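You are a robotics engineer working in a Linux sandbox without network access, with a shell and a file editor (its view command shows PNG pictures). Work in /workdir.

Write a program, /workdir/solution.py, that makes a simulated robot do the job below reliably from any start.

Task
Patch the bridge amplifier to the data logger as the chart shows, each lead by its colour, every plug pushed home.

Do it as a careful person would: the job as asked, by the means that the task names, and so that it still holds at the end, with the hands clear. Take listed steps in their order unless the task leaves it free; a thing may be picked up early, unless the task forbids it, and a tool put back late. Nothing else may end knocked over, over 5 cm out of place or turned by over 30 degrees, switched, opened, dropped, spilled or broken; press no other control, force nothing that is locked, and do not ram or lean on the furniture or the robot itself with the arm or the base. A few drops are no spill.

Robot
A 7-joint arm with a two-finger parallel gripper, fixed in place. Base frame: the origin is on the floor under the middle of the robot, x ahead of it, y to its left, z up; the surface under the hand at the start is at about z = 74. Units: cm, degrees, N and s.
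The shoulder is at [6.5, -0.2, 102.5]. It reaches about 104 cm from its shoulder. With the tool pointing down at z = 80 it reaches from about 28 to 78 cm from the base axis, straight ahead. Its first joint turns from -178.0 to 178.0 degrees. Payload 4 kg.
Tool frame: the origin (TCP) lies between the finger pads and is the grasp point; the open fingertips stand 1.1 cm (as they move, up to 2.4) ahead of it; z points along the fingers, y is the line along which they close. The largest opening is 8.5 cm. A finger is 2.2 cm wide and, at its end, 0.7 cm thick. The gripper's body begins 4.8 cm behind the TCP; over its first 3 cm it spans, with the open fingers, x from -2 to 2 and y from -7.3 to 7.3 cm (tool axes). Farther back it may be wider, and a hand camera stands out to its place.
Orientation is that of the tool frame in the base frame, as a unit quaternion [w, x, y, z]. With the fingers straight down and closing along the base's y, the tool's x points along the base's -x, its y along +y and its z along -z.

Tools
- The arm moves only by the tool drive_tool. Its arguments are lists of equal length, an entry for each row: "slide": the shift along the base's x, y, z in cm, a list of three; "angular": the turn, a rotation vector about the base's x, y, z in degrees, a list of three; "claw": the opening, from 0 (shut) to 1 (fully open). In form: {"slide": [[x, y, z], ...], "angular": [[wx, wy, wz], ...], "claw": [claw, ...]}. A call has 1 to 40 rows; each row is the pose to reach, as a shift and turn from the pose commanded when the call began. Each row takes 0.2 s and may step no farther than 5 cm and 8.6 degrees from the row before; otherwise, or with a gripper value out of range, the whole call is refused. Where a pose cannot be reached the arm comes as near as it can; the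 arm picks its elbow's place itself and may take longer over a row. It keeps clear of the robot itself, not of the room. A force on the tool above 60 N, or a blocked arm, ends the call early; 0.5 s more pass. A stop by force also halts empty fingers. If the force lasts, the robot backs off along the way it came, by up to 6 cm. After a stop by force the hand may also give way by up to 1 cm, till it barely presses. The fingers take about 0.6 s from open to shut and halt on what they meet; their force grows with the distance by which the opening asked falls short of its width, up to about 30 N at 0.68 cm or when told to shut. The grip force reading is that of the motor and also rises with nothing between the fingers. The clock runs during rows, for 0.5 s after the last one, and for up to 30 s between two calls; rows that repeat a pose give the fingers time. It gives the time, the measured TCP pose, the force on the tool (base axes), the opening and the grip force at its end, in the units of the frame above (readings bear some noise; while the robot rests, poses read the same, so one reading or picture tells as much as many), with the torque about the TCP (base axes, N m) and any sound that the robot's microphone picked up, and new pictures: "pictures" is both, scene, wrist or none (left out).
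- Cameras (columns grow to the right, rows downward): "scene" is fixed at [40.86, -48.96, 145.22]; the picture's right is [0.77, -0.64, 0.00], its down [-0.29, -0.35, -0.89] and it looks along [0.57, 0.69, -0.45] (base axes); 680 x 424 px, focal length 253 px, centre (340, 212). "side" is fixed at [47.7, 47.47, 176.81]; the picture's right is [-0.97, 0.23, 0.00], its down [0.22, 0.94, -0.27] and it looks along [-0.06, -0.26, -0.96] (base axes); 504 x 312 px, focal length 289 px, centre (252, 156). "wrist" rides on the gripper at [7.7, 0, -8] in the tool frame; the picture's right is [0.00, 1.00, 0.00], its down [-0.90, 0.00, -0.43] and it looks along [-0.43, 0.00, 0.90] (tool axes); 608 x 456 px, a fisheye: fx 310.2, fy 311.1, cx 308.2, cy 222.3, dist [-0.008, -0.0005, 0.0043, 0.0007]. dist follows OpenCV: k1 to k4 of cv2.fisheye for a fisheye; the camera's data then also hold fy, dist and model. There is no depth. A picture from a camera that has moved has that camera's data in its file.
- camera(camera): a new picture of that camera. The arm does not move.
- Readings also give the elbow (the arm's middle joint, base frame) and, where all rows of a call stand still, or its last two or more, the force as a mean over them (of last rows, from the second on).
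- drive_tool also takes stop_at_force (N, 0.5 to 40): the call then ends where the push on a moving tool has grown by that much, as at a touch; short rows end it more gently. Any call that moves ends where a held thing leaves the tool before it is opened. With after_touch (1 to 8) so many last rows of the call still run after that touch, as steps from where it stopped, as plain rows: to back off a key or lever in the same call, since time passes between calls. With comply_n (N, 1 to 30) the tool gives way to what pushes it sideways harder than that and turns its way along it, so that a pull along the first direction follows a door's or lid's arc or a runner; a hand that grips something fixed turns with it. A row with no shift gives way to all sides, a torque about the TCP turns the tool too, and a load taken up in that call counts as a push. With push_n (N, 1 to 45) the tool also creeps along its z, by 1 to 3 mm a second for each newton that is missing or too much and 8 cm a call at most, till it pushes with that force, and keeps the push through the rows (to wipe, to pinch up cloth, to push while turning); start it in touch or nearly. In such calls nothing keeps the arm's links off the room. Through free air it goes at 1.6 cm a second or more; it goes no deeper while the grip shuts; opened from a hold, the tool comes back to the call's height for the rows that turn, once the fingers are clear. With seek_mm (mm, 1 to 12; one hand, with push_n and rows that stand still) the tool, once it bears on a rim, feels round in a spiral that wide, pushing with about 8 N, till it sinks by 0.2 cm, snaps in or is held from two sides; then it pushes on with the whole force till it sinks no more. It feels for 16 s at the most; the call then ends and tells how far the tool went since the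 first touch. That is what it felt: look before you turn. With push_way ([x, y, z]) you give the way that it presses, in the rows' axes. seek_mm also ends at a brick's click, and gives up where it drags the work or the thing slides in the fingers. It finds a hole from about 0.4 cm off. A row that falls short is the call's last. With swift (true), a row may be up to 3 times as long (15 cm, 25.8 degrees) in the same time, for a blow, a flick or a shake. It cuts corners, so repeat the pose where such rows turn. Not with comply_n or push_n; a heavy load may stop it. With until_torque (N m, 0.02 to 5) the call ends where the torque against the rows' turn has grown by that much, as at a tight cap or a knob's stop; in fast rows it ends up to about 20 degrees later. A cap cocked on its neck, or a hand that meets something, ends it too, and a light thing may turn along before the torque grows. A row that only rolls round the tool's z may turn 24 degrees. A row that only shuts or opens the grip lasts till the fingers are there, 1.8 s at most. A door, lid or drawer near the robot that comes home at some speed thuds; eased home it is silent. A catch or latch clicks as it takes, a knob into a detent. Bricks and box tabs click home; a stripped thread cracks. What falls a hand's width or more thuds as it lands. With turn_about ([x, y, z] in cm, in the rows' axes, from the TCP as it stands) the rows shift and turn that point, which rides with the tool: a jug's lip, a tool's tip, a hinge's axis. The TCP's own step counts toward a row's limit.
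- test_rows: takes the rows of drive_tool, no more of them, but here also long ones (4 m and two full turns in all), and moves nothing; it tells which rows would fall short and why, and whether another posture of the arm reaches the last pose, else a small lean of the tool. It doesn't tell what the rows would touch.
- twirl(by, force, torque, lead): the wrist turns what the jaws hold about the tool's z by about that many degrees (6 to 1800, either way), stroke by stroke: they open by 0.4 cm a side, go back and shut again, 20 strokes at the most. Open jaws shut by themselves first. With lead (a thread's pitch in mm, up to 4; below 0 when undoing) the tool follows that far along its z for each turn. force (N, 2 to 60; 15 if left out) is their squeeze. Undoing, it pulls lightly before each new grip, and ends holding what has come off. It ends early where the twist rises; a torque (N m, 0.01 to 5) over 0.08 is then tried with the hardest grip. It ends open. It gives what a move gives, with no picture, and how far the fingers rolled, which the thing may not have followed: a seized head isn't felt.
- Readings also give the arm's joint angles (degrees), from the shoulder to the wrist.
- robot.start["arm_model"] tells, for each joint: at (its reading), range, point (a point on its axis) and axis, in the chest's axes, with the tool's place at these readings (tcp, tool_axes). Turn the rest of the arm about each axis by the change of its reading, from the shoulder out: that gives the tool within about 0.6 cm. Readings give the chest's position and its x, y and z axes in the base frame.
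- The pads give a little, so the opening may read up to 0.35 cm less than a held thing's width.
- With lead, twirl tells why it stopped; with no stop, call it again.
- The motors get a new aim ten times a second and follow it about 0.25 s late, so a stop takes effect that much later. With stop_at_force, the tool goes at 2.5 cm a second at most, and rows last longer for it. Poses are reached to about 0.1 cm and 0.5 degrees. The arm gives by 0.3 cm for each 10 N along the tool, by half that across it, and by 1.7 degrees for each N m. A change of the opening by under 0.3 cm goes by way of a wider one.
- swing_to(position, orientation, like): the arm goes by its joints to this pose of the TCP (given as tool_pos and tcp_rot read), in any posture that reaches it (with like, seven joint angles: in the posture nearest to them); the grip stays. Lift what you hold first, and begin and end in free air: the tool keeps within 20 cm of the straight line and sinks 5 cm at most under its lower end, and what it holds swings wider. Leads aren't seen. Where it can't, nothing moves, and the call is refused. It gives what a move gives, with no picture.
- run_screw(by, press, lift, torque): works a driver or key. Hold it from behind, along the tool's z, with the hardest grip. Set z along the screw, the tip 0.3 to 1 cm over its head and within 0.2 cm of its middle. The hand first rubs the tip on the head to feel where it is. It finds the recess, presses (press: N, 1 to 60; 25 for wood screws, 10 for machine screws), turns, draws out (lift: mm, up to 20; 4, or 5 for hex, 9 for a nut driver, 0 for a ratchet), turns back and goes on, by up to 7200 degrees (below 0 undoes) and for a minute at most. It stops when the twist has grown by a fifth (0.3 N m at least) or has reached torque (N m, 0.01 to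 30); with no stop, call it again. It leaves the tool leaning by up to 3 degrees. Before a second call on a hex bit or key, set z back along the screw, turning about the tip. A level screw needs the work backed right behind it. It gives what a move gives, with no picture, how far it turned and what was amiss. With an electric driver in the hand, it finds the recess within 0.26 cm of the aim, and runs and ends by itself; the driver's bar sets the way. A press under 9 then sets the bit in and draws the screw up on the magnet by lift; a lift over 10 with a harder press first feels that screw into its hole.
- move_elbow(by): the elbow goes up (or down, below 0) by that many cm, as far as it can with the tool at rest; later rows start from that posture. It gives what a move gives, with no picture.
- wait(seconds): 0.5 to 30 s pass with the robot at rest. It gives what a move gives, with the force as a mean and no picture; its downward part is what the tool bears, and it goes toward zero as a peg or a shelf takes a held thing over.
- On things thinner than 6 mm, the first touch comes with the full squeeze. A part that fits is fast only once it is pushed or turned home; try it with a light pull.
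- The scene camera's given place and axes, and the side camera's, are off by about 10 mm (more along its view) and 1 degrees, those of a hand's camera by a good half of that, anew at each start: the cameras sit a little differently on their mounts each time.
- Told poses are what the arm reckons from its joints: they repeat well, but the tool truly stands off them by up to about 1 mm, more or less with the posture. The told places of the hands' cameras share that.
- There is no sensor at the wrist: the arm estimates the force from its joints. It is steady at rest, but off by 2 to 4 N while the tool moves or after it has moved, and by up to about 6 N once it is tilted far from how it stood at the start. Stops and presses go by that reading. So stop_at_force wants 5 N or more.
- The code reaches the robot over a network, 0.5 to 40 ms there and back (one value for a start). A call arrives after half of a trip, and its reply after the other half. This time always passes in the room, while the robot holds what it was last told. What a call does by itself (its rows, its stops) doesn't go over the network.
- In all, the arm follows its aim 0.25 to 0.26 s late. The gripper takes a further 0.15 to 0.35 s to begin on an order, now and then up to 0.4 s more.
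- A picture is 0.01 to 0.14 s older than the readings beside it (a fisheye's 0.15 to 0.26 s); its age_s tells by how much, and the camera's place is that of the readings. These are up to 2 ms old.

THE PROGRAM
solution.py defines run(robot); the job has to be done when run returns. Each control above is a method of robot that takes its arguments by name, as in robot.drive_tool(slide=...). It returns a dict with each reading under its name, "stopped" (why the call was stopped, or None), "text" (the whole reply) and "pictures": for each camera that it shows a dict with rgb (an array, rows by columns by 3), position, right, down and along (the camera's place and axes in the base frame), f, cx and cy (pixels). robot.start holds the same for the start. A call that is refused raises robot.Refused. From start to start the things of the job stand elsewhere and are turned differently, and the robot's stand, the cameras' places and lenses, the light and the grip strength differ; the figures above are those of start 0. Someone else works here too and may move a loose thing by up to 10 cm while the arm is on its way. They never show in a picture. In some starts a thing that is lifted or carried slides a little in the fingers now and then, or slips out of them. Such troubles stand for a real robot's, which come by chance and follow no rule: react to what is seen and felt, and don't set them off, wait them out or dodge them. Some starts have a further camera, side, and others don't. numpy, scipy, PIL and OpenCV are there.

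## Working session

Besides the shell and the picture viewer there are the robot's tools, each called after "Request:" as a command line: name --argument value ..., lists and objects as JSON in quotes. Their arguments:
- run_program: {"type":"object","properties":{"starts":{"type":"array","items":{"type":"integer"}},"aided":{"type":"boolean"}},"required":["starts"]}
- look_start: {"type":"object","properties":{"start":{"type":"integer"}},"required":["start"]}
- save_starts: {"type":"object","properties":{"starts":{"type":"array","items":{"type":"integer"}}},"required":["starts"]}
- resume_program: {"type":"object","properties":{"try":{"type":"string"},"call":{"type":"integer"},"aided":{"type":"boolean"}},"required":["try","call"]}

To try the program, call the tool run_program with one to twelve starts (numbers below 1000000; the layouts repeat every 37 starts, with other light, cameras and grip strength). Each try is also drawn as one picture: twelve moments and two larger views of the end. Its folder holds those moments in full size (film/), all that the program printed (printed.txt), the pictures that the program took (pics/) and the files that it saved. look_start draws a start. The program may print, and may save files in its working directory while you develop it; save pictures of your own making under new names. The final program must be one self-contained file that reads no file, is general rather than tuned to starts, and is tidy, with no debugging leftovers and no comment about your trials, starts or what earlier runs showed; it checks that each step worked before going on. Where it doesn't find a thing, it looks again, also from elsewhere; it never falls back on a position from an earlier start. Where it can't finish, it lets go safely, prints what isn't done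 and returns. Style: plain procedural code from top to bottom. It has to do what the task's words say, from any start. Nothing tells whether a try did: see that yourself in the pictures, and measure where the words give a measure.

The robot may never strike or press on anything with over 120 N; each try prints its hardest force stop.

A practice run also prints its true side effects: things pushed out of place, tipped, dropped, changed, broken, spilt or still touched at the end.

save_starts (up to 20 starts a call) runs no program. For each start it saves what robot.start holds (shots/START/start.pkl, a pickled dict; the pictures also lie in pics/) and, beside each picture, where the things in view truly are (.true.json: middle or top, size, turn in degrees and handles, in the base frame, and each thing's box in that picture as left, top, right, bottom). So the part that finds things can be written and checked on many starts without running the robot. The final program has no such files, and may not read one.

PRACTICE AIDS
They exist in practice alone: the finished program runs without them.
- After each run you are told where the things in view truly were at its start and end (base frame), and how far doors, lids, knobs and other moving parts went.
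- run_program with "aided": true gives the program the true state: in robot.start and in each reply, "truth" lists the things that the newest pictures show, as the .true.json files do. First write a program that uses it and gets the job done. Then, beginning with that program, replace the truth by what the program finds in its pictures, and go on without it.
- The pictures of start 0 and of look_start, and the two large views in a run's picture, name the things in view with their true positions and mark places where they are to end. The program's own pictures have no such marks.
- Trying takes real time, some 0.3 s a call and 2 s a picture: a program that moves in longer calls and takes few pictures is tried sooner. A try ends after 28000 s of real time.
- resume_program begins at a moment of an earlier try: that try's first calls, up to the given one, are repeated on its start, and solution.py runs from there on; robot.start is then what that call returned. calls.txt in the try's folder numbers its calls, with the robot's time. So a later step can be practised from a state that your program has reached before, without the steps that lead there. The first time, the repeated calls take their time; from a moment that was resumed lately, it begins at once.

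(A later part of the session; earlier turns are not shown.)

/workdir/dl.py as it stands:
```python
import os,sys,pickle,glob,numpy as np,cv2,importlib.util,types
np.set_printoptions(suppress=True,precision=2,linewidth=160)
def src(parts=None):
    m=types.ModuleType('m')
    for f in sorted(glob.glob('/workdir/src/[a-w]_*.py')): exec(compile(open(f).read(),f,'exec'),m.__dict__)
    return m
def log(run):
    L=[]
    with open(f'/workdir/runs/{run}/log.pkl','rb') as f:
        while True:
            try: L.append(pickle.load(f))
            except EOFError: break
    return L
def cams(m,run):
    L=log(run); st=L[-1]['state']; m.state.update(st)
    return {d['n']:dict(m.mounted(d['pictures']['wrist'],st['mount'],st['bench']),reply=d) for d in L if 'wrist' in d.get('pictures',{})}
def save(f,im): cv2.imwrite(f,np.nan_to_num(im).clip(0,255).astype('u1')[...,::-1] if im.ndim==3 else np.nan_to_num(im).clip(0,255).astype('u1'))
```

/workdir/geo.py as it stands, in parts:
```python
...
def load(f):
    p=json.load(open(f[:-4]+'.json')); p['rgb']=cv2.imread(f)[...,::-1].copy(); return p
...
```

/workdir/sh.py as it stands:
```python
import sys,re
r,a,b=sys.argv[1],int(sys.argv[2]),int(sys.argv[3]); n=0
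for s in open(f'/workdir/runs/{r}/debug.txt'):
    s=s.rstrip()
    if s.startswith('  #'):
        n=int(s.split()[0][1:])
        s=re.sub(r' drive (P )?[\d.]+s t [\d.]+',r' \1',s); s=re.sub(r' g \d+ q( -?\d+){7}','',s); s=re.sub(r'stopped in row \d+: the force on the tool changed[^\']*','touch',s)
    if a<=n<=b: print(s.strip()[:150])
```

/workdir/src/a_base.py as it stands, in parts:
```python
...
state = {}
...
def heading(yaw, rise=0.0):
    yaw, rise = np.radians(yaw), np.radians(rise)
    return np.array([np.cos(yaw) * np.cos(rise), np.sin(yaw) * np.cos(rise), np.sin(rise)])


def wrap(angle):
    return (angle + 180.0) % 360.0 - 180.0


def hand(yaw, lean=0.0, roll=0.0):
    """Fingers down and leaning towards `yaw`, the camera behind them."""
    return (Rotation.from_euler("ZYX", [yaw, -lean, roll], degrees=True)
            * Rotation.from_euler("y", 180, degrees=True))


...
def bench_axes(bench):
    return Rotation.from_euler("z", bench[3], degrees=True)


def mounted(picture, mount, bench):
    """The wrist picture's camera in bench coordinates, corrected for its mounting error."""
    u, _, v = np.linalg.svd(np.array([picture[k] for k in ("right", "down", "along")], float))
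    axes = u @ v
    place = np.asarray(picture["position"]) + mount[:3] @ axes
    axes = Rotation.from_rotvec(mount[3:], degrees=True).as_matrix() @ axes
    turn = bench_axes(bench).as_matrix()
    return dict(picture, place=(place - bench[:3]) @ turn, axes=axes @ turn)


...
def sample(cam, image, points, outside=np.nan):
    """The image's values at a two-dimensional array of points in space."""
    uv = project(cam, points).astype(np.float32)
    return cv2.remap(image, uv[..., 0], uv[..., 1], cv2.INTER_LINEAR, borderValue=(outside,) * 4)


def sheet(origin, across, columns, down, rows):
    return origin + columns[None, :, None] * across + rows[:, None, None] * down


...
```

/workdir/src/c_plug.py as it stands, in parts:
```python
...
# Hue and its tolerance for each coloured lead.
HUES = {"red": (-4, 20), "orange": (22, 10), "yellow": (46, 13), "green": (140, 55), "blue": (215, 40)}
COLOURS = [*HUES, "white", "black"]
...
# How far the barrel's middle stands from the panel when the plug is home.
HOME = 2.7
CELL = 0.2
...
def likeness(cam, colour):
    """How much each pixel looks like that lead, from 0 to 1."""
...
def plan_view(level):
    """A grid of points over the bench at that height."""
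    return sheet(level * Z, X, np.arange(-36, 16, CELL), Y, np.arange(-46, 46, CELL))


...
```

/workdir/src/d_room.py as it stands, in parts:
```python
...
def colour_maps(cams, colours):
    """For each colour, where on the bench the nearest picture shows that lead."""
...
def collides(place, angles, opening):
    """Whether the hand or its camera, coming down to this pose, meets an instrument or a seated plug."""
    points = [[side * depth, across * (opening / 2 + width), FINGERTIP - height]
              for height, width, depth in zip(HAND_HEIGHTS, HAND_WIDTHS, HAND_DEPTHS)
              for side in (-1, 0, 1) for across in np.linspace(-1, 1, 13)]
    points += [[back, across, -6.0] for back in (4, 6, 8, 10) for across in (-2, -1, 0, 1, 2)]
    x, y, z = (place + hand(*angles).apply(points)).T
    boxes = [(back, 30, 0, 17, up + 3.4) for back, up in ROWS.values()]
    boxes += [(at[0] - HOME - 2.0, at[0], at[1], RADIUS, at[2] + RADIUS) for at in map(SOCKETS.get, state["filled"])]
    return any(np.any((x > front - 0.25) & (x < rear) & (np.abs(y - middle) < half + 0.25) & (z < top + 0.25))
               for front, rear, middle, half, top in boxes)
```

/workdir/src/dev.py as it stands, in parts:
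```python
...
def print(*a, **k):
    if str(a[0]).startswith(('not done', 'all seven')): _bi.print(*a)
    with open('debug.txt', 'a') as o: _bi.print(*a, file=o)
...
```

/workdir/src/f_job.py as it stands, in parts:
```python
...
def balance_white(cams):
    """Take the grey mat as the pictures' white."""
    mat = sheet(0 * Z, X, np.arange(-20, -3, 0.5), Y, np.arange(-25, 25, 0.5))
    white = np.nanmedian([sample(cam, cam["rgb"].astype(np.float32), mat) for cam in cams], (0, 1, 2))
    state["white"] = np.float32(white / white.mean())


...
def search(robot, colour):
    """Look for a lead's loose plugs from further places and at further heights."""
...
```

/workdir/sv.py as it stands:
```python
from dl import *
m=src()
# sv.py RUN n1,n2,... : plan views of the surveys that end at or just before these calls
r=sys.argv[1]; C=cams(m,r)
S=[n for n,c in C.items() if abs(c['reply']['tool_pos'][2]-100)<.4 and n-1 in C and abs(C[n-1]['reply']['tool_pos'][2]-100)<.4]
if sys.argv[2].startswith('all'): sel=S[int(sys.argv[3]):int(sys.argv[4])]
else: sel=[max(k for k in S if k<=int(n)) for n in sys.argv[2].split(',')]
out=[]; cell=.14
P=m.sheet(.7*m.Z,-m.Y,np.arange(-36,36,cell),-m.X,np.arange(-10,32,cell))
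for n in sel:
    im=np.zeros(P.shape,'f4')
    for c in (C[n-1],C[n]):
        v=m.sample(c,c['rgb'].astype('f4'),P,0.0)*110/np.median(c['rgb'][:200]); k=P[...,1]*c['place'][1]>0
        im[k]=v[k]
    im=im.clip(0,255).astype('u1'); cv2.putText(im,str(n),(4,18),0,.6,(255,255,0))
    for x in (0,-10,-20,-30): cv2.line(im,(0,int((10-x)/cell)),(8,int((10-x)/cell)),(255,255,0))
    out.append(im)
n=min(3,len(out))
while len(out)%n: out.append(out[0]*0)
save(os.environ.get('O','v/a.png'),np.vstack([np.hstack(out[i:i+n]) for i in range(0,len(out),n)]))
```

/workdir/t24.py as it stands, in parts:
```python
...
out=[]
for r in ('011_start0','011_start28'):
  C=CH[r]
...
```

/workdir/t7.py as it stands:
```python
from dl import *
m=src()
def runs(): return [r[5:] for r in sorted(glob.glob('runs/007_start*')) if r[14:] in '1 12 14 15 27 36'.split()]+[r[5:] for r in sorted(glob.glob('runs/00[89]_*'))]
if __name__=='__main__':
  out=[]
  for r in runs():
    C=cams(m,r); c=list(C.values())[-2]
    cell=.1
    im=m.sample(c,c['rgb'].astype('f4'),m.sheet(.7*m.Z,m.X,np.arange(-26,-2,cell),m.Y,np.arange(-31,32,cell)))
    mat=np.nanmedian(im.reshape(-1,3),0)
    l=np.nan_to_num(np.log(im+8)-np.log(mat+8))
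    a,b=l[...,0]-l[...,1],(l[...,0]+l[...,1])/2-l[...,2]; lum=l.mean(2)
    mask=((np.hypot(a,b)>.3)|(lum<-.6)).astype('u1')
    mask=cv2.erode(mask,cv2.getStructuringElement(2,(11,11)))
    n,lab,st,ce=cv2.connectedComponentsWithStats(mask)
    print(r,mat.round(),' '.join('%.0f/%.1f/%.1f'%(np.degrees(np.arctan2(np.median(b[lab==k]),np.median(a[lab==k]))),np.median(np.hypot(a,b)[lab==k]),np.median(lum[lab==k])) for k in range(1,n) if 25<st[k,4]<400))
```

View /workdir/v/a.png

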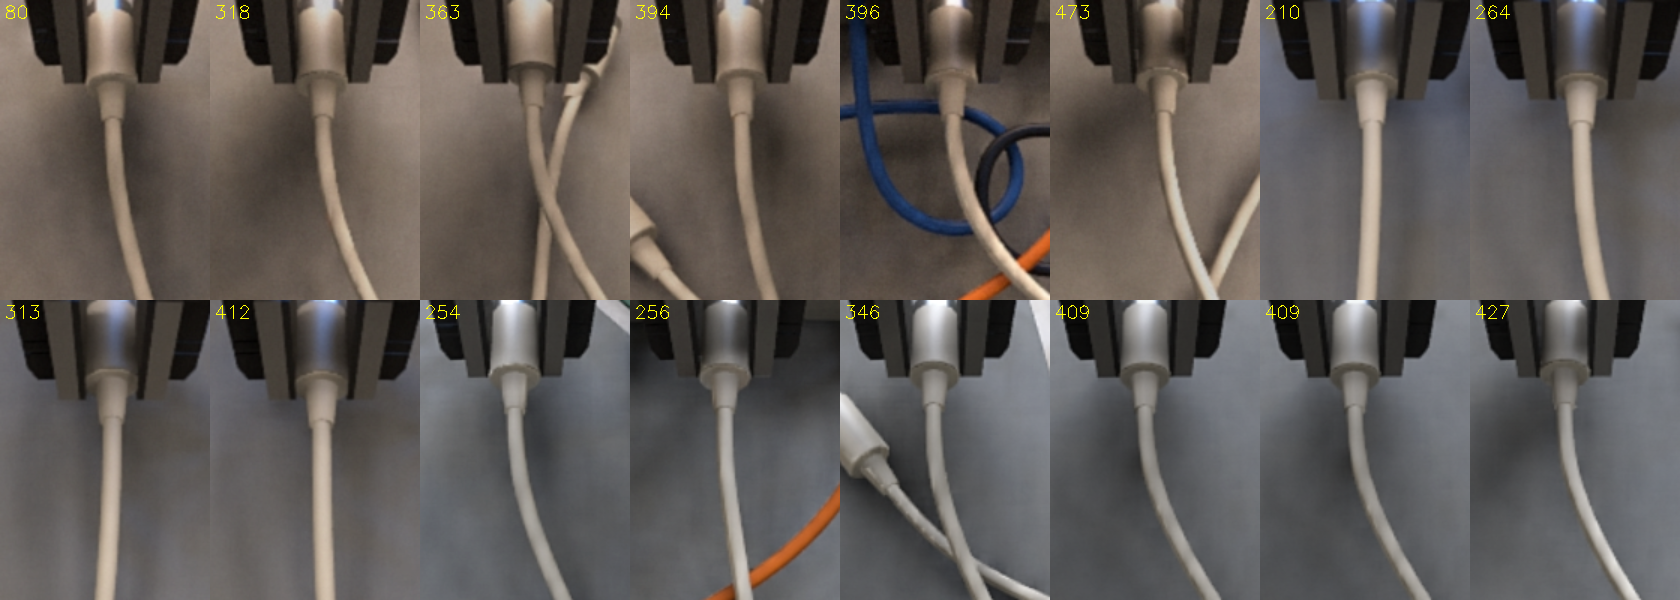

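```bash
cd /workdir && cat > t26.py <<'EOF'
from dl import *
m=src(); D=pickle.load(open('ih.pkl','rb'))
X,Y,Z=np.eye(3)
EDGES=[(1.75,0.62,np.linspace(-45,45,7),0.5),(1.15,0.7,np.linspace(-55,55,9),1),(-1.15,0.7,np.linspace(-55,55,9),1),(-1.15,0.7,np.r_[115:146:10,215:246:10],0.7),(-2.15,0.27,np.linspace(-100,100,9),1)]
def fit(cam,place,angles,colour,PP,EDGES=EDGES,sat=.06,ws=1.5):
    slope=cv2.Sobel(cv2.GaussianBlur(np.log(cam['rgb']+np.float32(12)),(0,0),0.8),-1,0,1,scale=1/8)
    A,P,S=np.meshgrid(np.arange(-1.6,1.81,.05),np.radians(PP),np.arange(-.2,.21,.1),indexing='ij')
    A,P,S=[v.reshape(-1,1) for v in (A,P,S)]
    f,l=m.heading(angles[0]),m.heading(angles[0]+90); mid=place+1.9*m.hand(*angles).apply(Z)
    total=0
    for al,r,th,w in EDGES:
        up,side=r*np.cos(np.radians(th)),r*np.sin(np.radians(th))
        pts=mid+(A+al*np.cos(P)-up*np.sin(P))[...,None]*f+(S+side)[...,None]*l+(al*np.sin(P)+up*np.cos(P))[...,None]*Z
        g=np.linalg.norm(m.sample(cam,slope,pts,0.0).mean(1),axis=1)
        total=total+w*g/(g+sat)
    total=total-0.01*np.abs(np.degrees(P[:,0]))-0.1*np.abs(A[:,0]-.3)
    i=total.argmax(); return A[i,0],np.degrees(P[i,0]),S[i,0],total[i]
if __name__=='__main__':
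  R=[]
  for d in D:
    a,p,s,sc=fit(d['cam'],d['place'],d['angles'],d['colour'],[-8,-4,0,4,8])
    t=d['truth']; ta=th=tp=np.nan
    if t is not None:
        v=t[:3]-d['place']-1.9*m.hand(*d['angles']).apply(Z); ta=v@m.heading(d['angles'][0]); th=v[2]; tp=(t[4]-90)*(1 if abs(m.wrap(t[3]-d['angles'][0]))<90 else -1)
    R.append((a,p,s,sc,ta,th,tp))
    if abs(a-ta+.13)>.3 or (np.isnan(ta) and abs(a-.3)>.4): print(d['run'][4:],d['n'],d['colour'],'fit %.2f %.1f %.1f sc %.2f'%(a,p,s,sc),'true %.2f h %.2f p %.0f'%(ta,th,tp),' '.join(d['res'][:3]))
  R=np.array(R)
  for c in m.COLOURS:
    k=np.array([d['colour']==c for d in D]); print(c,k.sum(),'a',np.percentile(R[k,0],[10,50,90]),'sc',np.percentile(R[k,3],[0,10,50]))
  k=np.array([d['res']==['S'] for d in D]); print('first-time successes: a',np.percentile(R[k,0],[0,5,50,95,100]),'true a',np.nanpercentile(R[k,4],[0,5,50,95,100]),'h',np.nanpercentile(R[k,5],[0,5,50,95,100]),'p',np.nanpercentile(R[k,6],[0,5,50,95,100]))
EOF
python t26.py
```

```text
start0 297 orange fit -0.40 0.0 -0.2 sc 2.74 true nan h nan p nan 
start0 299 orange fit -0.25 0.0 0.0 sc 2.93 true nan h nan p nan S
start0 396 white fit 0.65 8.0 -0.1 sc 2.28 true 0.14 h -0.08 p 0 
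start0 412 white fit 0.35 0.0 0.1 sc 2.01 true 0.02 h -0.02 p 0 
start0 667 white fit 0.45 4.0 -0.2 sc 2.46 true -0.01 h -0.19 p -1 
start0 720 white fit 0.50 8.0 -0.2 sc 2.42 true 0.02 h -0.01 p 1 
start12 290 black fit -0.40 4.0 0.1 sc 3.12 true nan h nan p nan 
start12 292 black fit -0.40 4.0 -0.1 sc 3.23 true nan h nan p nan 0.88 0.90 0.89
start12 389 black fit 1.15 -8.0 -0.1 sc 2.37 true nan h nan p nan 
start12 391 black fit 1.50 -8.0 -0.2 sc 2.51 true nan h nan p nan 
start12 408 white fit 1.80 0.0 -0.1 sc 2.15 true 0.17 h -0.05 p 1 
start12 634 white fit 1.20 4.0 -0.1 sc 2.11 true 0.16 h -0.06 p 1 
start18 297 yellow fit 1.15 4.0 -0.1 sc 2.75 true 0.52 h 0.01 p -0 
start18 329 orange fit 0.70 0.0 0.1 sc 2.58 true nan h nan p nan 
start18 331 orange fit 0.70 4.0 0.2 sc 2.69 true nan h nan p nan S
start18 702 white fit -0.05 -8.0 0.0 sc 1.88 true 0.59 h -0.01 p 1 
start25 238 black fit 0.85 0.0 0.0 sc 3.22 true nan h nan p nan 
start25 240 black fit 0.85 0.0 -0.1 sc 3.25 true nan h nan p nan S
start25 517 white fit 1.80 4.0 -0.1 sc 1.92 true 0.12 h -0.20 p 0 
start25 718 white fit 1.10 4.0 -0.1 sc 2.02 true 0.15 h -0.22 p 0 
start25 736 white fit 1.80 0.0 -0.1 sc 2.05 true 0.25 h -0.25 p 0 
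start28 176 white fit -0.10 -4.0 -0.2 sc 1.79 true 0.43 h -0.33 p 0 
start28 293 orange fit -1.10 8.0 -0.1 sc 2.69 true nan h nan p nan 
start28 295 orange fit -1.00 8.0 -0.2 sc 2.56 true nan h nan p nan 2.00 2.00 2.00
start28 496 red fit -0.90 -4.0 0.2 sc 1.68 true -1.94 h 0.01 p 0 
start28 552 white fit 0.10 -4.0 -0.2 sc 1.89 true 0.54 h -0.35 p 0 
start28 554 white fit 0.05 -4.0 -0.2 sc 2.19 true 0.59 h -0.40 p 0 
start28 604 white fit 0.10 -4.0 -0.2 sc 1.82 true 0.57 h -0.22 p 0 
start28 639 orange fit 0.95 0.0 -0.1 sc 1.82 true nan h nan p nan 
start28 667 orange fit -0.80 -4.0 -0.2 sc 2.51 true nan h nan p nan 
start28 669 orange fit -0.80 -8.0 -0.2 sc 2.40 true nan h nan p nan 2.00 2.00 2.00
start28 780 orange fit 1.80 -4.0 -0.2 sc 2.43 true nan h nan p nan 
start28 782 orange fit 1.80 0.0 -0.1 sc 2.37 true nan h nan p nan 2.00 2.00 2.00
start28 838 orange fit 1.00 0.0 -0.2 sc 2.70 true nan h nan p nan 
start28 840 orange fit 1.05 0.0 -0.1 sc 2.93 true nan h nan p nan S
red 25 a [-0.1   0.3   1.03] sc [1.68 2.5  2.77]
orange 35 a [-0.64  0.25  0.98] sc [1.82 2.41 2.69]
yellow 29 a [0.24 0.3  0.65] sc [2.31 2.5  2.71]
green 26 a [0.05 0.25 0.4 ] sc [2.57 2.64 2.78]
blue 24 a [0.15 0.28 0.54] sc [2.4  2.43 2.67]
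white 123 a [-0.09  0.1   0.49] sc [1.53 1.84 2.21]
black 30 a [0.15 0.3  0.85] sc [2.37 2.85 3.04]
first-time successes: a [-0.5   0.05  0.3   0.9   1.05] true a [-0.18  0.17  0.44  1.14  1.28] h [-0.17 -0.12 -0.    0.11  0.13] p [-6.  -4.   0.   1.8  2. ]
```

```bash
cd /workdir && sed -i 's/^HOME = 2.7/HOME = 1.45/' src/c_plug.py && sed -i 's/(at\[0\] - HOME - 2.0, at\[0\]/(at[0] - HOME - 2.3, at[0]/' src/d_room.py && python ev.py 011_start1,011_start12 0 470 | cut -c1-140; grep -c socket runs/011_*/debug.txt; cat > t27.py <<'EOF'
from dl import *
m=src()
C=cams(m,'011_start0')
out=[]
for n in (304,305):
    c=C[n]; P=m.sheet(.7*m.Z+np.array([5,23,0]),-m.Y,np.arange(-14,14,.08),-m.X,np.arange(-12,12,.08))
    out.append(m.sample(c,c['rgb'].astype('f4'),P,0.0)*1.3); out.append(np.repeat(m.sample(c,m.likeness(c,'white'),P,0.0)[...,None],3,2)*255)
save('v/a.png',np.hstack(out))
EOF
python t27.py
```

```text
== 011_start1
#8 panels: 60 sightings of sockets, error 0.11 px
#14 clear green (-5,-11,20) g
#28 clear green (-12,-8,-2) g
#42 clear orange (-6,14,-6) g
#56 clear orange (-10,8,13) g
#72 job green A1 (-17,-6,3) (-16,-17,-21) g h h SNAP
#88 job green L0 (-18,-13,-92) g2.8/0:0.4 h
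#104 job green L0 (-17,-7,z1.0,-39) g4.2/-12:0.62 h
#120 job green L0 (-19,-6,-30) g0.4/0:0.08 h h SNAP
#136 job yellow A3 (-13,1,-0) (-13,-4,0) g
#150 job yellow A3 (-15,-3,20) (-17,-16,-20) g h h SNAP
#166 job yellow L1 (-15,-15,z1.1,-76) g1.5/0:0.41 h
#182 job yellow L1 (-17,-15,-40) g-0.2/0:0.18 h
#197 job yellow L1 (-17,-13,-33) g-1.6/-12:0.29 h h SNAP
#214 job orange A5 (-17,12,9) (-17,17,12) g h h SNAP
#230 job orange L3 (-17,7,81) g2.8/0:0.53 h h SNAP
#247 job black A6 (-16,-10,10) (-17,-7,0) g-1.6/12:0.25
#262 job black A6 (-15,-7,-11) (-17,2,4) g-0.2/0:0.1 h h SNAP
#278 job black L5 (-8,1,50) g-2.8/0:0.9 h h SNAP
#295 job white A4 (-10,-28,8) (-14,-33,-165) g h H0.64/1.4
#312 job white A4 (-19,-21,45) (-17,-28,-4) g H0.44/1.4 THUD#325
#327 job blue A2 (-7,21,4) (-7,26,4) g-0.8/12:0.29 h h SNAP
#343 job blue L4 (-9,24,59) g-1.6/0:0.24 h h SNAP
#360 job red A0 (-9,14,70) (-0,-9,-6) g4.2/0:0.87 H0.81/1.36
#376 job red A0 (-14,13,49) (-13,1,-74) g-2.8/0:0.46 h h m0.81 m0.89 m0.89 m0.88 m0.87 m0.88 m0.89
#415 job red A0 (-2,13,58) (-14,12,-5) g-1.6/12:0.4
#430 job red A0 (-18,-1,52) (-11,-5,z1.3,-18)
#438 job white A4 (2,14,z4.8,-160) g:NONE
#443 job red A0 (-18,-1,52) (-11,-5,z1.3,-18) g-0.2/0:0.06 h h SNAP
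#459 job red L2 (-1,16,77) g:NONE
#464 job red L2 (-5,11,z4.8,82)
#469 job red L2 (-5,11,z4.9,81)
== 011_start12
#8 panels: 60 sightings of sockets, error 0.10 px
#14 clear green (-5,-12,10) g
#28 clear yellow (-5,-2,10) g
#42 clear orange (-12,12,-7) g
#56 clear green (-12,-5,-5) g
#72 job green A1 (-17,-5,0) (-16,-13,-14) g h h SNAP
#88 job green L0 (-17,-7,-84) g1.5/0:0.31 h h SNAP
#105 job yellow A3 (-15,2,-13) (-16,-2,-11) g
#119 job yellow A3 (-19,-2,32) (-17,-16,-7) g h h SNAP
#135 job yellow L1 (-14,-16,-75) g1.5/0:0.41 h h SNAP
#152 job orange A5 (-16,8,8) (-17,12,2) g h h SNAP
#168 job orange L3 (-17,7,83) g-2.8/0:0.57 h h SNAP
#185 job blue A2 (-3,21,-2) (-3,26,-3) g h h SNAP
#201 job blue L4 (-13,25,68) g1.5/0:0.27 h h SNAP
#218 job red A0 (-15,17,-24) (-14,18,-35) g-2.8/0:1.0 h h SNAP
#235 job red L2 (-3,17,-7) g-3.4/0:2.56 H0.97/0.27
#250 job red L2 (-17,20,44) g-0.2/0:0.2 h h SNAP
#266 job black A6 (-1,-25,28) (1,-29,33) g h h SNAP
#282 job black L5 (-17,-27,-76) g0.4/0:0.08 h h m0.88 m0.90 m0.89 m0.17 m0.19 m0.89 m0.18
#320 job black L5 (-5,-21,z1.0,-1)
#334 job black L5 (-2,-17,26) g-3.4/0:2.57 H1.0/0.27
#352 job black L5 (-3,2,z5.6,-145)
#357 job white A4 (-10,-24,16) (-9,-34,-9) g H0.72/1.39
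#381 job black L5 (-1,-18,5) g-0.8/24:0.42 h H0.56/1.39
#398 job white A4 (-17,-24,4) (-16,-33,-14) g h H0.56/1.39
#415 job black L5 (-16,-18,-40) g-0.2/0:0.11 h h SNAP
#431 job white A4 (-18,-22,4) (-18,-24,16) g-1.6/-12:0.27 h H0.64/1.39
#449 job white A4 (-16,-13,24) (-17,-26,-15) g H0.58/1.39
#464 job white A4 (-17,-13,11) (-15,-25,-16) g-1.6/-12:0.25 H0.72/1.39
runs/011_start0/debug.txt:2
runs/011_start1/debug.txt:2
runs/011_start12/debug.txt:2
runs/011_start18/debug.txt:2
runs/011_start25/debug.txt:2
runs/011_start28/debug.txt:45
```

View /workdir/v/a.png

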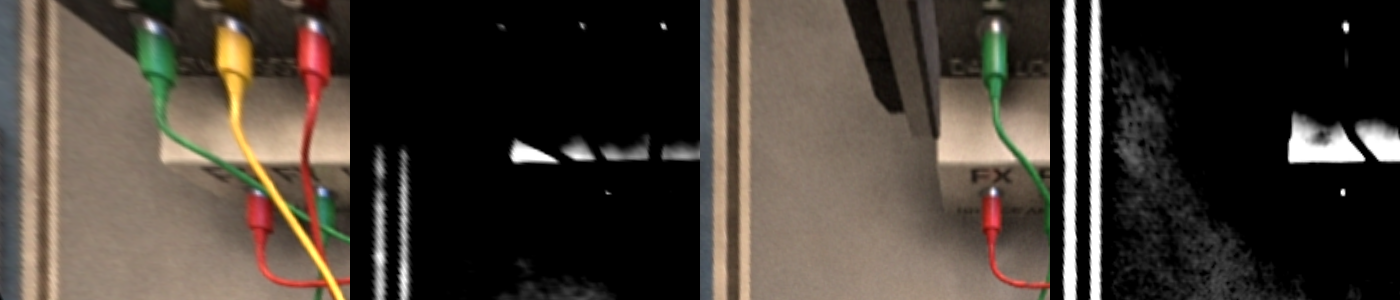

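```bash
cd /workdir && python sh.py 011_start1 303 327 | cut -c1-120 | grep -v '^seen'; python sv.py 011_start1 295,312,327; grep -h '  #' runs/011_*/debug.txt runs/009_*/debug.txt | awk '$17<1.6 && $17>1.2 || 1' | python -c "
import sys,re,collections
c=collections.Counter()
for s in sys.stdin:
    m=re.search(r'ang (\S+) (\S+) (\S+) F .* w (\S+)',s)
    if 1.3<float(m[4])<1.5: c[round(float(m[2])/2)*2]+=1
print(sorted(c.items()))"
```

```text
#303 P  pos -10.22 -27.51 4.12 ang 8.4 0.2 0.2 F 0.5 0.8 -1.5 w 1.40
held 0.89 1.4
#304  pos -3.99 -4.62 16.46 ang -0.0 -0.0 -0.0 F -0.1 -0.7 0.9 w 1.40
#305 P  pos -4.00 -4.58 5.32 ang -0.0 0.1 -0.0 F 1.0 -2.1 -0.3 w 1.40
held 0.64 1.4
#306  pos -17.24 -27.47 16.48 ang -0.0 -0.2 0.2 F 0.4 -3.6 0.2 w 1.40
#307  pos -17.18 -27.41 5.09 ang -0.0 -0.2 0.3 F -1.3 -0.1 -2.5 w 1.40
#308  pos -17.18 -27.43 2.63 ang -0.0 -0.2 0.3 F -1.1 -2.3 0.1 w 1.40
#309  pos -17.18 -27.44 2.65 ang -0.0 -0.2 0.2 F -2.1 -2.4 0.5 w 2.13
#310  pos -17.23 -27.41 19.02 ang -0.0 -0.2 0.3 F 0.3 1.3 -2.4 w 2.13
#311 P  pos -9.35 -14.00 25.96 ang -0.1 -0.3 0.1 F -0.4 -1.5 -1.9 w 2.83
#312 P  pos -9.26 14.01 26.01 ang -0.1 -0.0 -0.1 F -0.6 -1.1 -0.9 w 2.83
order {'red': 11.0, 'blue': 11.0, 'white': 9.0}
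job white ('amplifier', 4) [array([-18.8, -20.9,   0.7,  44.7,   0. ]), array([-17.1, -27.5,   0.7,  -3.7,   0. ])]
#313 P  pos -13.12 -11.92 18.98 ang 0.1 -0.1 0.1 F -0.5 -1.1 -0.2 w 2.83
#314 P  pos -20.12 -20.86 19.01 ang -0.0 -0.0 0.3 F -0.2 -0.8 -0.9 w 2.83
#315 P  pos -13.11 -29.92 19.02 ang -0.0 -0.1 -0.3 F -1.1 -1.7 -0.9 w 2.83
grips 375 [((-0.2, 0), 2.8, 0.0), ((-0.2, 0), 2.1, 0.03), ((0.4, 0), 2.1, 0.08)]
#316  pos -18.90 -20.97 16.47 ang 44.3 0.5 0.0 F 1.4 -2.2 -2.1 w 2.83
#317  pos -18.92 -20.92 5.09 ang 44.7 -0.0 0.0 F -1.3 -1.6 0.8 w 2.83
#318  pos -18.87 -20.96 2.59 ang 44.7 0.1 -0.1 F -0.9 -2.9 1.4 w 2.83
#319  pos -18.87 -20.96 2.59 ang 44.7 0.1 -0.1 F -1.2 -2.3 1.2 w 1.40
#320 P  pos -18.89 -20.96 4.15 ang 44.7 0.1 -0.1 F -0.7 -1.8 -1.6 w 1.40
held 0.44 1.4
#321  pos -17.26 -20.86 16.46 ang -0.0 -0.3 -0.0 F -0.6 -0.9 0.3 w 1.36
#322  pos -17.26 -20.77 5.01 ang 0.1 -0.3 0.1 F 0.4 -1.5 0.0 w 1.36
#323  pos -17.20 -20.79 2.65 ang 0.1 -0.3 0.1 F -1.8 -0.9 -2.4 w 1.36
#324  pos -17.20 -20.80 2.66 ang 0.1 -0.3 0.1 F -1.7 -2.5 -2.0 w 2.13
#325  pos -17.21 -20.79 19.01 ang 0.1 -0.2 0.1 F 0.1 -0.5 0.4 w 2.13 ['heard: thud, thud']
#326 P  pos -9.36 -13.97 25.99 ang 0.1 -0.2 0.1 F 0.3 -0.5 -0.6 w 2.83
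#327 P  pos -9.26 14.01 25.98 ang 0.1 -0.3 -0.0 F 0.2 -1.5 -0.2 w 2.83
order {'red': 11.0, 'blue': 9.8, 'white': 10.0}
job blue ('amplifier', 2) [array([-6.7, 21.1,  0.7,  3.6,  0. ]), array([-7. , 25.7,  0.7,  3.8,  0. ])]
[(-2, 3), (0, 1329), (2, 19), (4, 16), (6, 16)]
```

View /workdir/v/a.png

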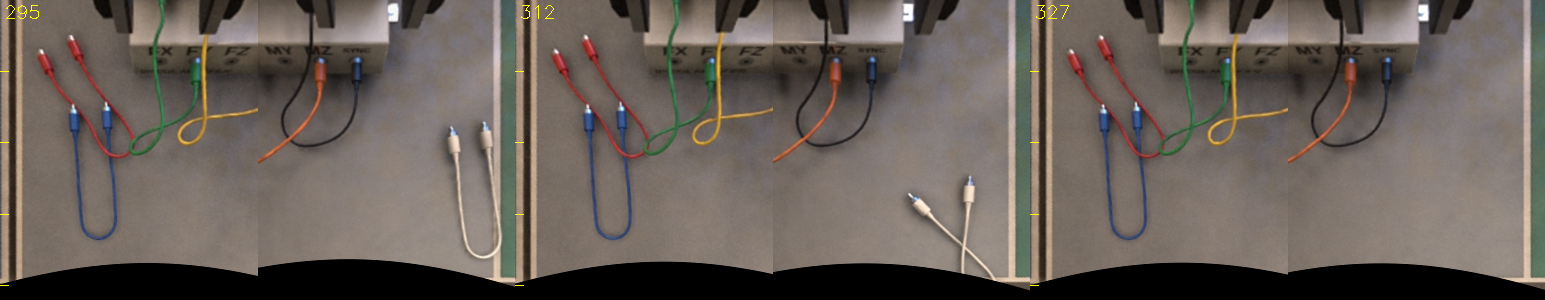

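```bash
cd /workdir && cat t18.py | head -30; cat > t28.py <<'EOF'
from dl import *
m=src(); S={}
for r in sorted(os.listdir('runs')):
    if r[:3] not in ('007','008','009','011'): continue
    C=cams(m,r)
    ks=[n for n,c in C.items() if abs(c['reply']['tool_pos'][2]-100)<.4 and n-1 in C and abs(C[n-1]['reply']['tool_pos'][2]-100)<.4 and abs(abs(c['place'][1])-14)<1.5]
    print(r,len(ks),ks[:6],end='; ')
    S[r]=[([{a:b for a,b in C[k].items() if a!='reply'} for k in (n-1,n)],dict(C[n]['reply']['state']['filled']) if 'filled' in C[n]['reply']['state'] else {},n) for n in (ks[:12] if r[:3]=='011' else ks[:1])]
pickle.dump(S,open('sv.pkl','wb'))
EOF
python t28.py
```

```text
from t7 import *
import time
m.print=lambda *a,**k:None
for r in runs()[::2]:
    C=cams(m,r); L=list(C.values())[-3:]
    m.state.update(filled={},raw={},failed=[],angles=np.zeros(3),reply=L[-1]['reply'])
    m.balance_white(L); t=time.time()
    maps=m.colour_maps(L,m.COLOURS)
    cov={c:round(float(m.covering(maps,c)),1) for c in m.COLOURS}
    P={c:m.loose_plugs(L,c) for c in m.COLOURS}
    print(r,{c:v for c,v in cov.items() if v>0},''.join(str(len(P[c])) for c in m.COLOURS),'raised',[(c,p[[2,4]].round(1).tolist()) for c in P for p in P[c] if p[2]>.75],'%.1f'%(time.time()-t))
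    s=''
    for c in m.COLOURS:
        for p in P[c]:
            g=m.choose_grip(L,p,np.array([-3,0,0]))
            s+=' %s%s/%d:%.1f'%(c[:3],g['way'][0] if g['way'][0]!=-.2 else '',g['way'][1],g['cost']) if g and g['cost']>.1 else ' .' if g else ' NONE'
    print('    ',s)
007_start1 0 []; 007_start12 0 []; 007_start14 0 []; 007_start15 0 []; 007_start16 0 []; 007_start18 0 []; 007_start2 0 []; 007_start27 0 []; 007_start28 0 []; 007_start29 0 []; 007_start31 0 []; 007_start36 0 []; 008_start16 0 []; 008_start18 0 []; 008_start2 0 []; 008_start28 0 []; 008_start29 0 []; 008_start31 0 []; 009_start18 0 []; 009_start25 0 []; 009_start28 0 []; 009_start29 0 []; 009_start32 0 []; 009_start34 0 []; 009_start35 0 []; 009_start5 0 []; 011_start0 53 [12, 13, 14, 28, 42, 56]; 011_start1 53 [12, 13, 14, 28, 42, 56]; 011_start12 53 [12, 13, 14, 28, 42, 56]; 011_start18 53 [12, 13, 14, 28, 42, 56]; 011_start25 54 [12, 13, 14, 28, 42, 56]; 011_start28 53 [12, 13, 14, 28, 42, 56]; 
```

```bash
cd /workdir && cat t7.py | head -12; cat > t28.py <<'EOF'
from t7 import *
S={}
strip=lambda c:{a:b for a,b in c.items() if a!='reply'}
for r in runs():
    C=cams(m,r); S[r]=[strip(c) for c in list(C.values())[-3:]]
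for r in sorted(os.listdir('runs')):
    if r[:3]=='011':
        C=cams(m,r)
        for n in (14,72 if r!='011_start25' else 86): S[f'{r}_{n}']=[strip(C[n-1]),strip(C[n])]
pickle.dump(S,open('sv.pkl','wb')); print(list(S)); print([c['place'].round(0).tolist() for c in S[list(S)[0]]])
EOF
python t28.py
cat > t29.py <<'EOF'
from dl import *
m=src(); S=pickle.load(open('sv.pkl','rb')); CELL=m.CELL; heading=m.heading
def run_of(like,reaches):
    best=0*like
    for yaw in range(0,180,10):
        probe=np.zeros((31,31),np.uint8)
        for reach in reaches: probe[tuple(15+np.round(heading(yaw)[:2]*reach/CELL).astype(int))]=1
        best=np.maximum(best,cv2.erode(like,probe,borderValue=0))
    return best
def crossings(maps):
    gaps={c:np.maximum(*[run_of(l,[s*(near+d) for s in(-1,1) for d in (0,.5,1)]) for near in (.6,1.1)])-l for c,l in maps.items()}
    through={c:run_of(l,np.arange(-1.2,1.3,.3)) for c,l in maps.items()}
    R={}
    for a in maps:
        for b in maps:
            if a!=b:
                v=np.minimum(gaps[a],through[b]); R[a,b]=(v.max(),np.unravel_index(v.argmax(),v.shape))
    return R
if __name__=='__main__':
  out=[]; P=m.plan_view(.4)
  for r,L in list(S.items())[int(sys.argv[1]):int(sys.argv[2])]:
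    m.state.update(filled={}); m.balance_white(L)
    R=crossings(m.colour_maps(L,m.COLOURS))
    for (a,b),(v,ij) in R.items():
        if v>.15 and v>=R[b,a][0]:
            p=P[ij]; c=min(L,key=lambda c:np.linalg.norm(c['place']-p))
            im=m.sample(c,c['rgb'].astype('f4'),m.sheet(p,-m.Y,np.arange(-3.5,3.5,.05),-m.X,np.arange(-3.5,3.5,.05)),0.)*120/np.median(c['rgb'][:200])
            im=np.vstack([np.zeros((28,140,3)),im]).clip(0,255).astype('u1')
            cv2.putText(im,f'{b[:4]}/{a[:4]} {v:.2f} {R[b,a][0]:.2f}',(1,11),0,.36,(255,255,0)); cv2.putText(im,r.replace('start',''),(1,24),0,.36,(255,255,255)); out.append(im)
  n=11
  while len(out)%n: out.append(out[0]*0)
  save('v/a.png',np.vstack([np.hstack(out[i:i+n]) for i in range(0,len(out),n)])); print(len(out))
EOF
python t29.py 0 16
```

```text
from dl import *
m=src()
def runs(): return [r[5:] for r in sorted(glob.glob('runs/007_start*')) if r[14:] in '1 12 14 15 27 36'.split()]+[r[5:] for r in sorted(glob.glob('runs/00[89]_*'))]
if __name__=='__main__':
  out=[]
  for r in runs():
    C=cams(m,r); c=list(C.values())[-2]
    cell=.1
    im=m.sample(c,c['rgb'].astype('f4'),m.sheet(.7*m.Z,m.X,np.arange(-26,-2,cell),m.Y,np.arange(-31,32,cell)))
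    mat=np.nanmedian(im.reshape(-1,3),0)
    l=np.nan_to_num(np.log(im+8)-np.log(mat+8))
    a,b=l[...,0]-l[...,1],(l[...,0]+l[...,1])/2-l[...,2]; lum=l.mean(2)
['007_start1', '007_start12', '007_start14', '007_start15', '007_start27', '007_start36', '008_start16', '008_start18', '008_start2', '008_start28', '008_start29', '008_start31', '009_start18', '009_start25', '009_start28', '009_start29', '009_start32', '009_start34', '009_start35', '009_start5', '011_start0_14', '011_start0_72', '011_start1_14', '011_start1_72', '011_start12_14', '011_start12_72', '011_start18_14', '011_start18_72', '011_start25_14', '011_start25_86', '011_start28_14', '011_start28_72']
[[-14.0, -18.0, 28.0], [-14.0, 0.0, 28.0], [-14.0, 19.0, 28.0]]
33
```

View /workdir/v/a.png

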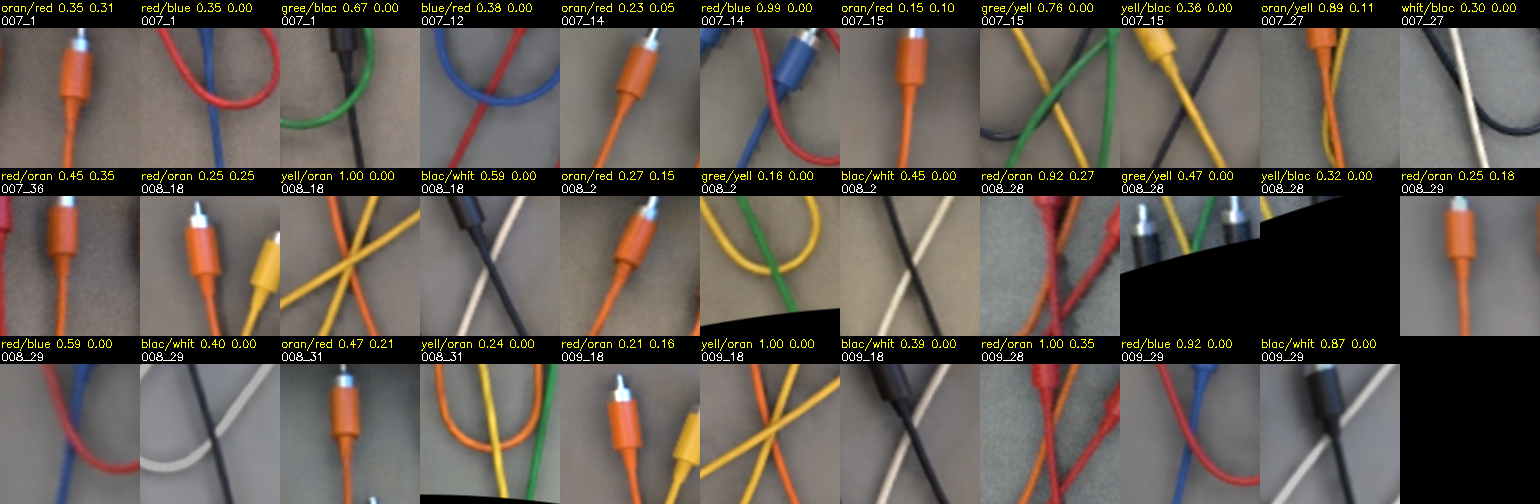

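```bash
cd /workdir && cat > t30.py <<'EOF'
from dl import *
m=src(); S=pickle.load(open('sv.pkl','rb'))
bins=np.arange(-20,66,4); print(' '*14,' '.join('%3d'%b for b in bins[:-1]))
for r,L in list(S.items())[:20:2]+list(S.items())[20::2]:
    m.balance_white(L); H=[]
    for c in L:
        rgb=m.sample(c,cv2.GaussianBlur(c['rgb'].astype('f4'),(0,0),.8)/m.state['white'],m.sheet(.4*m.Z,m.X,np.arange(-28,0,.1),m.Y,np.arange(-30,30,.1)),0.)
        a,b=rgb@np.float32([1,-.5,-.5]),rgb@np.float32([0,.866,-.866]); s=np.hypot(a,b)/(rgb.mean(2)+12)
        H.append(np.degrees(np.arctan2(b,a))[s>.4])
    h=np.histogram(np.concatenate(H),bins)[0]
    print(r.ljust(14),' '.join('%3d'%(v//30) if v>=30 else '  .' for v in h))
EOF
python t30.py
```

```text
               -20 -16 -12  -8  -4   0   4   8  12  16  20  24  28  32  36  40  44  48  52  56  60
007_start1       .   1   3  27  78  19   5  11  27 183  41   .   .   .   .   1 201   7   .   .   .
007_start14      .   1   3  30  56   8   .   1   4  45 225   .   .   .   .  30 198   5   2   1   1
007_start27      7  10  10  21 146  62   .   .   3  40 157   9   5   4   4  30 196   .   .   .   .
008_start16      1   1   2  28  46  11   2   8  11  44 183   2   .   .   .   4 232   3   .   .   .
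008_start2       4   6  24  90  50  23   1   2   5 103 160   .   .   .   .   . 106 113   9   .   .
008_start29      2   3   6  14 100  28   .   .   5 186  61   .   .   .   .  11 146  58  11   .   .
009_start18      5   7   8  23 109  68   5   8  13  88  80   3   2   3   5  54 173   .   .   .   .
009_start28      .   .   1   7  41 120  16   7  16 138 112   .   .   .   .  17 180   3   .   .   .
009_start32      3  10   9  14 157  69   .   .   1  48 149   .   .   .   .  12 224   .   .   .   .
009_start35      5   6   8  28  73  40   9  14  29 146  87   .   .   .   .  21 195   .   .   .   .
011_start0_14    .   1   2  15  94  26   .   1  11  39 107  10   .   .   .   3  27  63  26  10   1
011_start1_14    .   .   2  11  51  17   4   7  20 119  22   .   .   .   .   1 136   4   .   .   .
011_start12_14   .   .   .   1  54  84   .   .   2 140  24   .   .   .   .   8 141   .   .   .   .
011_start18_14   5   5   7  24  78  35   7   8  23 114  24   3   4   4   7  79  86   .   .   .   .
011_start25_14   .   .   1   4  43 135   .   .   3  25 153   .   .   .   .   2  86  62   .   .   .
011_start28_14   .   1   3   7  28  96  22   6  17 141  25   .   .   .   .  50  73   1   .   .   .
```

```bash
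cd /workdir && sed -i 's/"red": (-4, 20), "orange": (22, 10)/"red": (-8, 16), "orange": (20, 10)/' src/c_plug.py && python sv.py 011_start28 14,28,42,56,72,88,104,152,168
```

```text
(no output)
```

View /workdir/v/a.png

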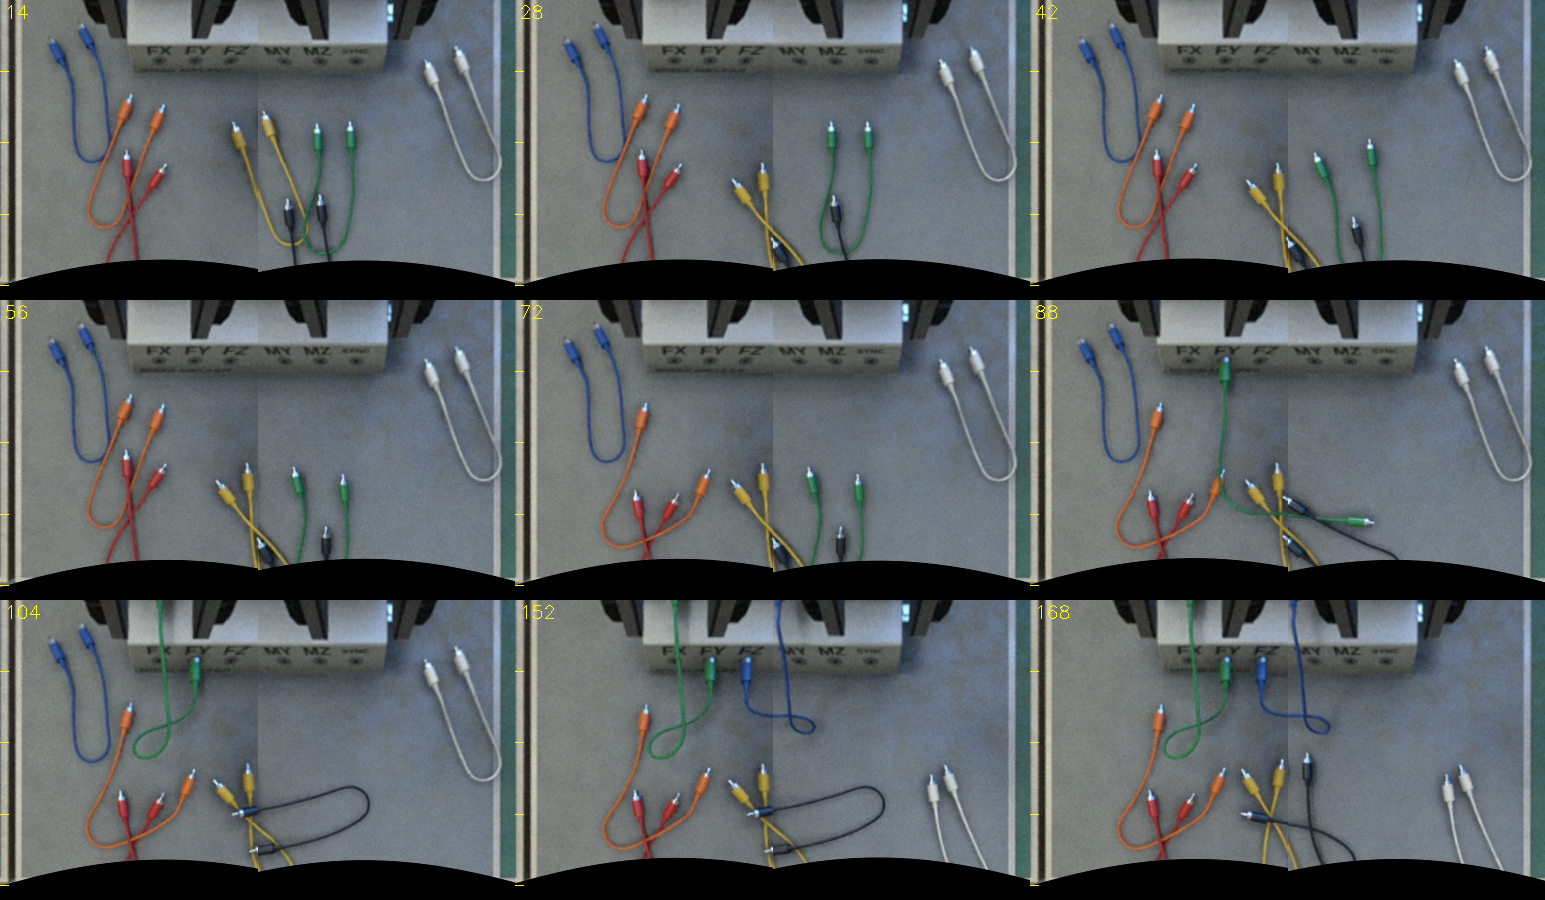

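```bash
cd /workdir && cat > t31.py <<'EOF'
from t7 import *
out=[]
for r in runs()[:12]+runs()[13:14]+runs()[16:]+['011_start0']:
    L=log(r); st=L[-1]['state']; n=r.split('start')[1]
    s=pickle.load(open(f'shots/{n}/start.pkl','rb')); p=s['pictures']['scene']
    P=m.sheet(0*m.Z,-m.Y,np.arange(-50,50,.4),-m.X,np.arange(-10,50,.4))
    W=m.bench_axes(st['bench']).apply(P.reshape(-1,3)).reshape(P.shape)+st['bench'][:3]
    c=(W-p['position'])@np.array([p['right'],p['down'],p['along']]).T
    im=cv2.remap(p['rgb'],(p['cx']+p['f']*c[...,0]/c[...,2]).astype('f4'),(p['cy']+p['f']*c[...,1]/c[...,2]).astype('f4'),1)
    im=(im*(120/np.median(im[30:90,70:180]))).clip(0,255).astype('u1')
    for x in (0,-30,-40): cv2.line(im,(0,int((10-x)/.4)),(30,int((10-x)/.4)),(255,255,0))
    b=m.bench_axes(st['bench']).inv().apply(np.array([0,0,74])-st['bench'][:3])
    cv2.putText(im,'%s base %.0f %.0f'%(n,*b[:2]),(60,12),0,.45,(255,255,0)); out.append(im)
n=6
while len(out)%n: out.append(out[0]*0)
save('v/a.png',np.vstack([np.hstack(out[i:i+n]) for i in range(0,len(out),n)]))
EOF
python t31.py
```

```text
(no output)
```

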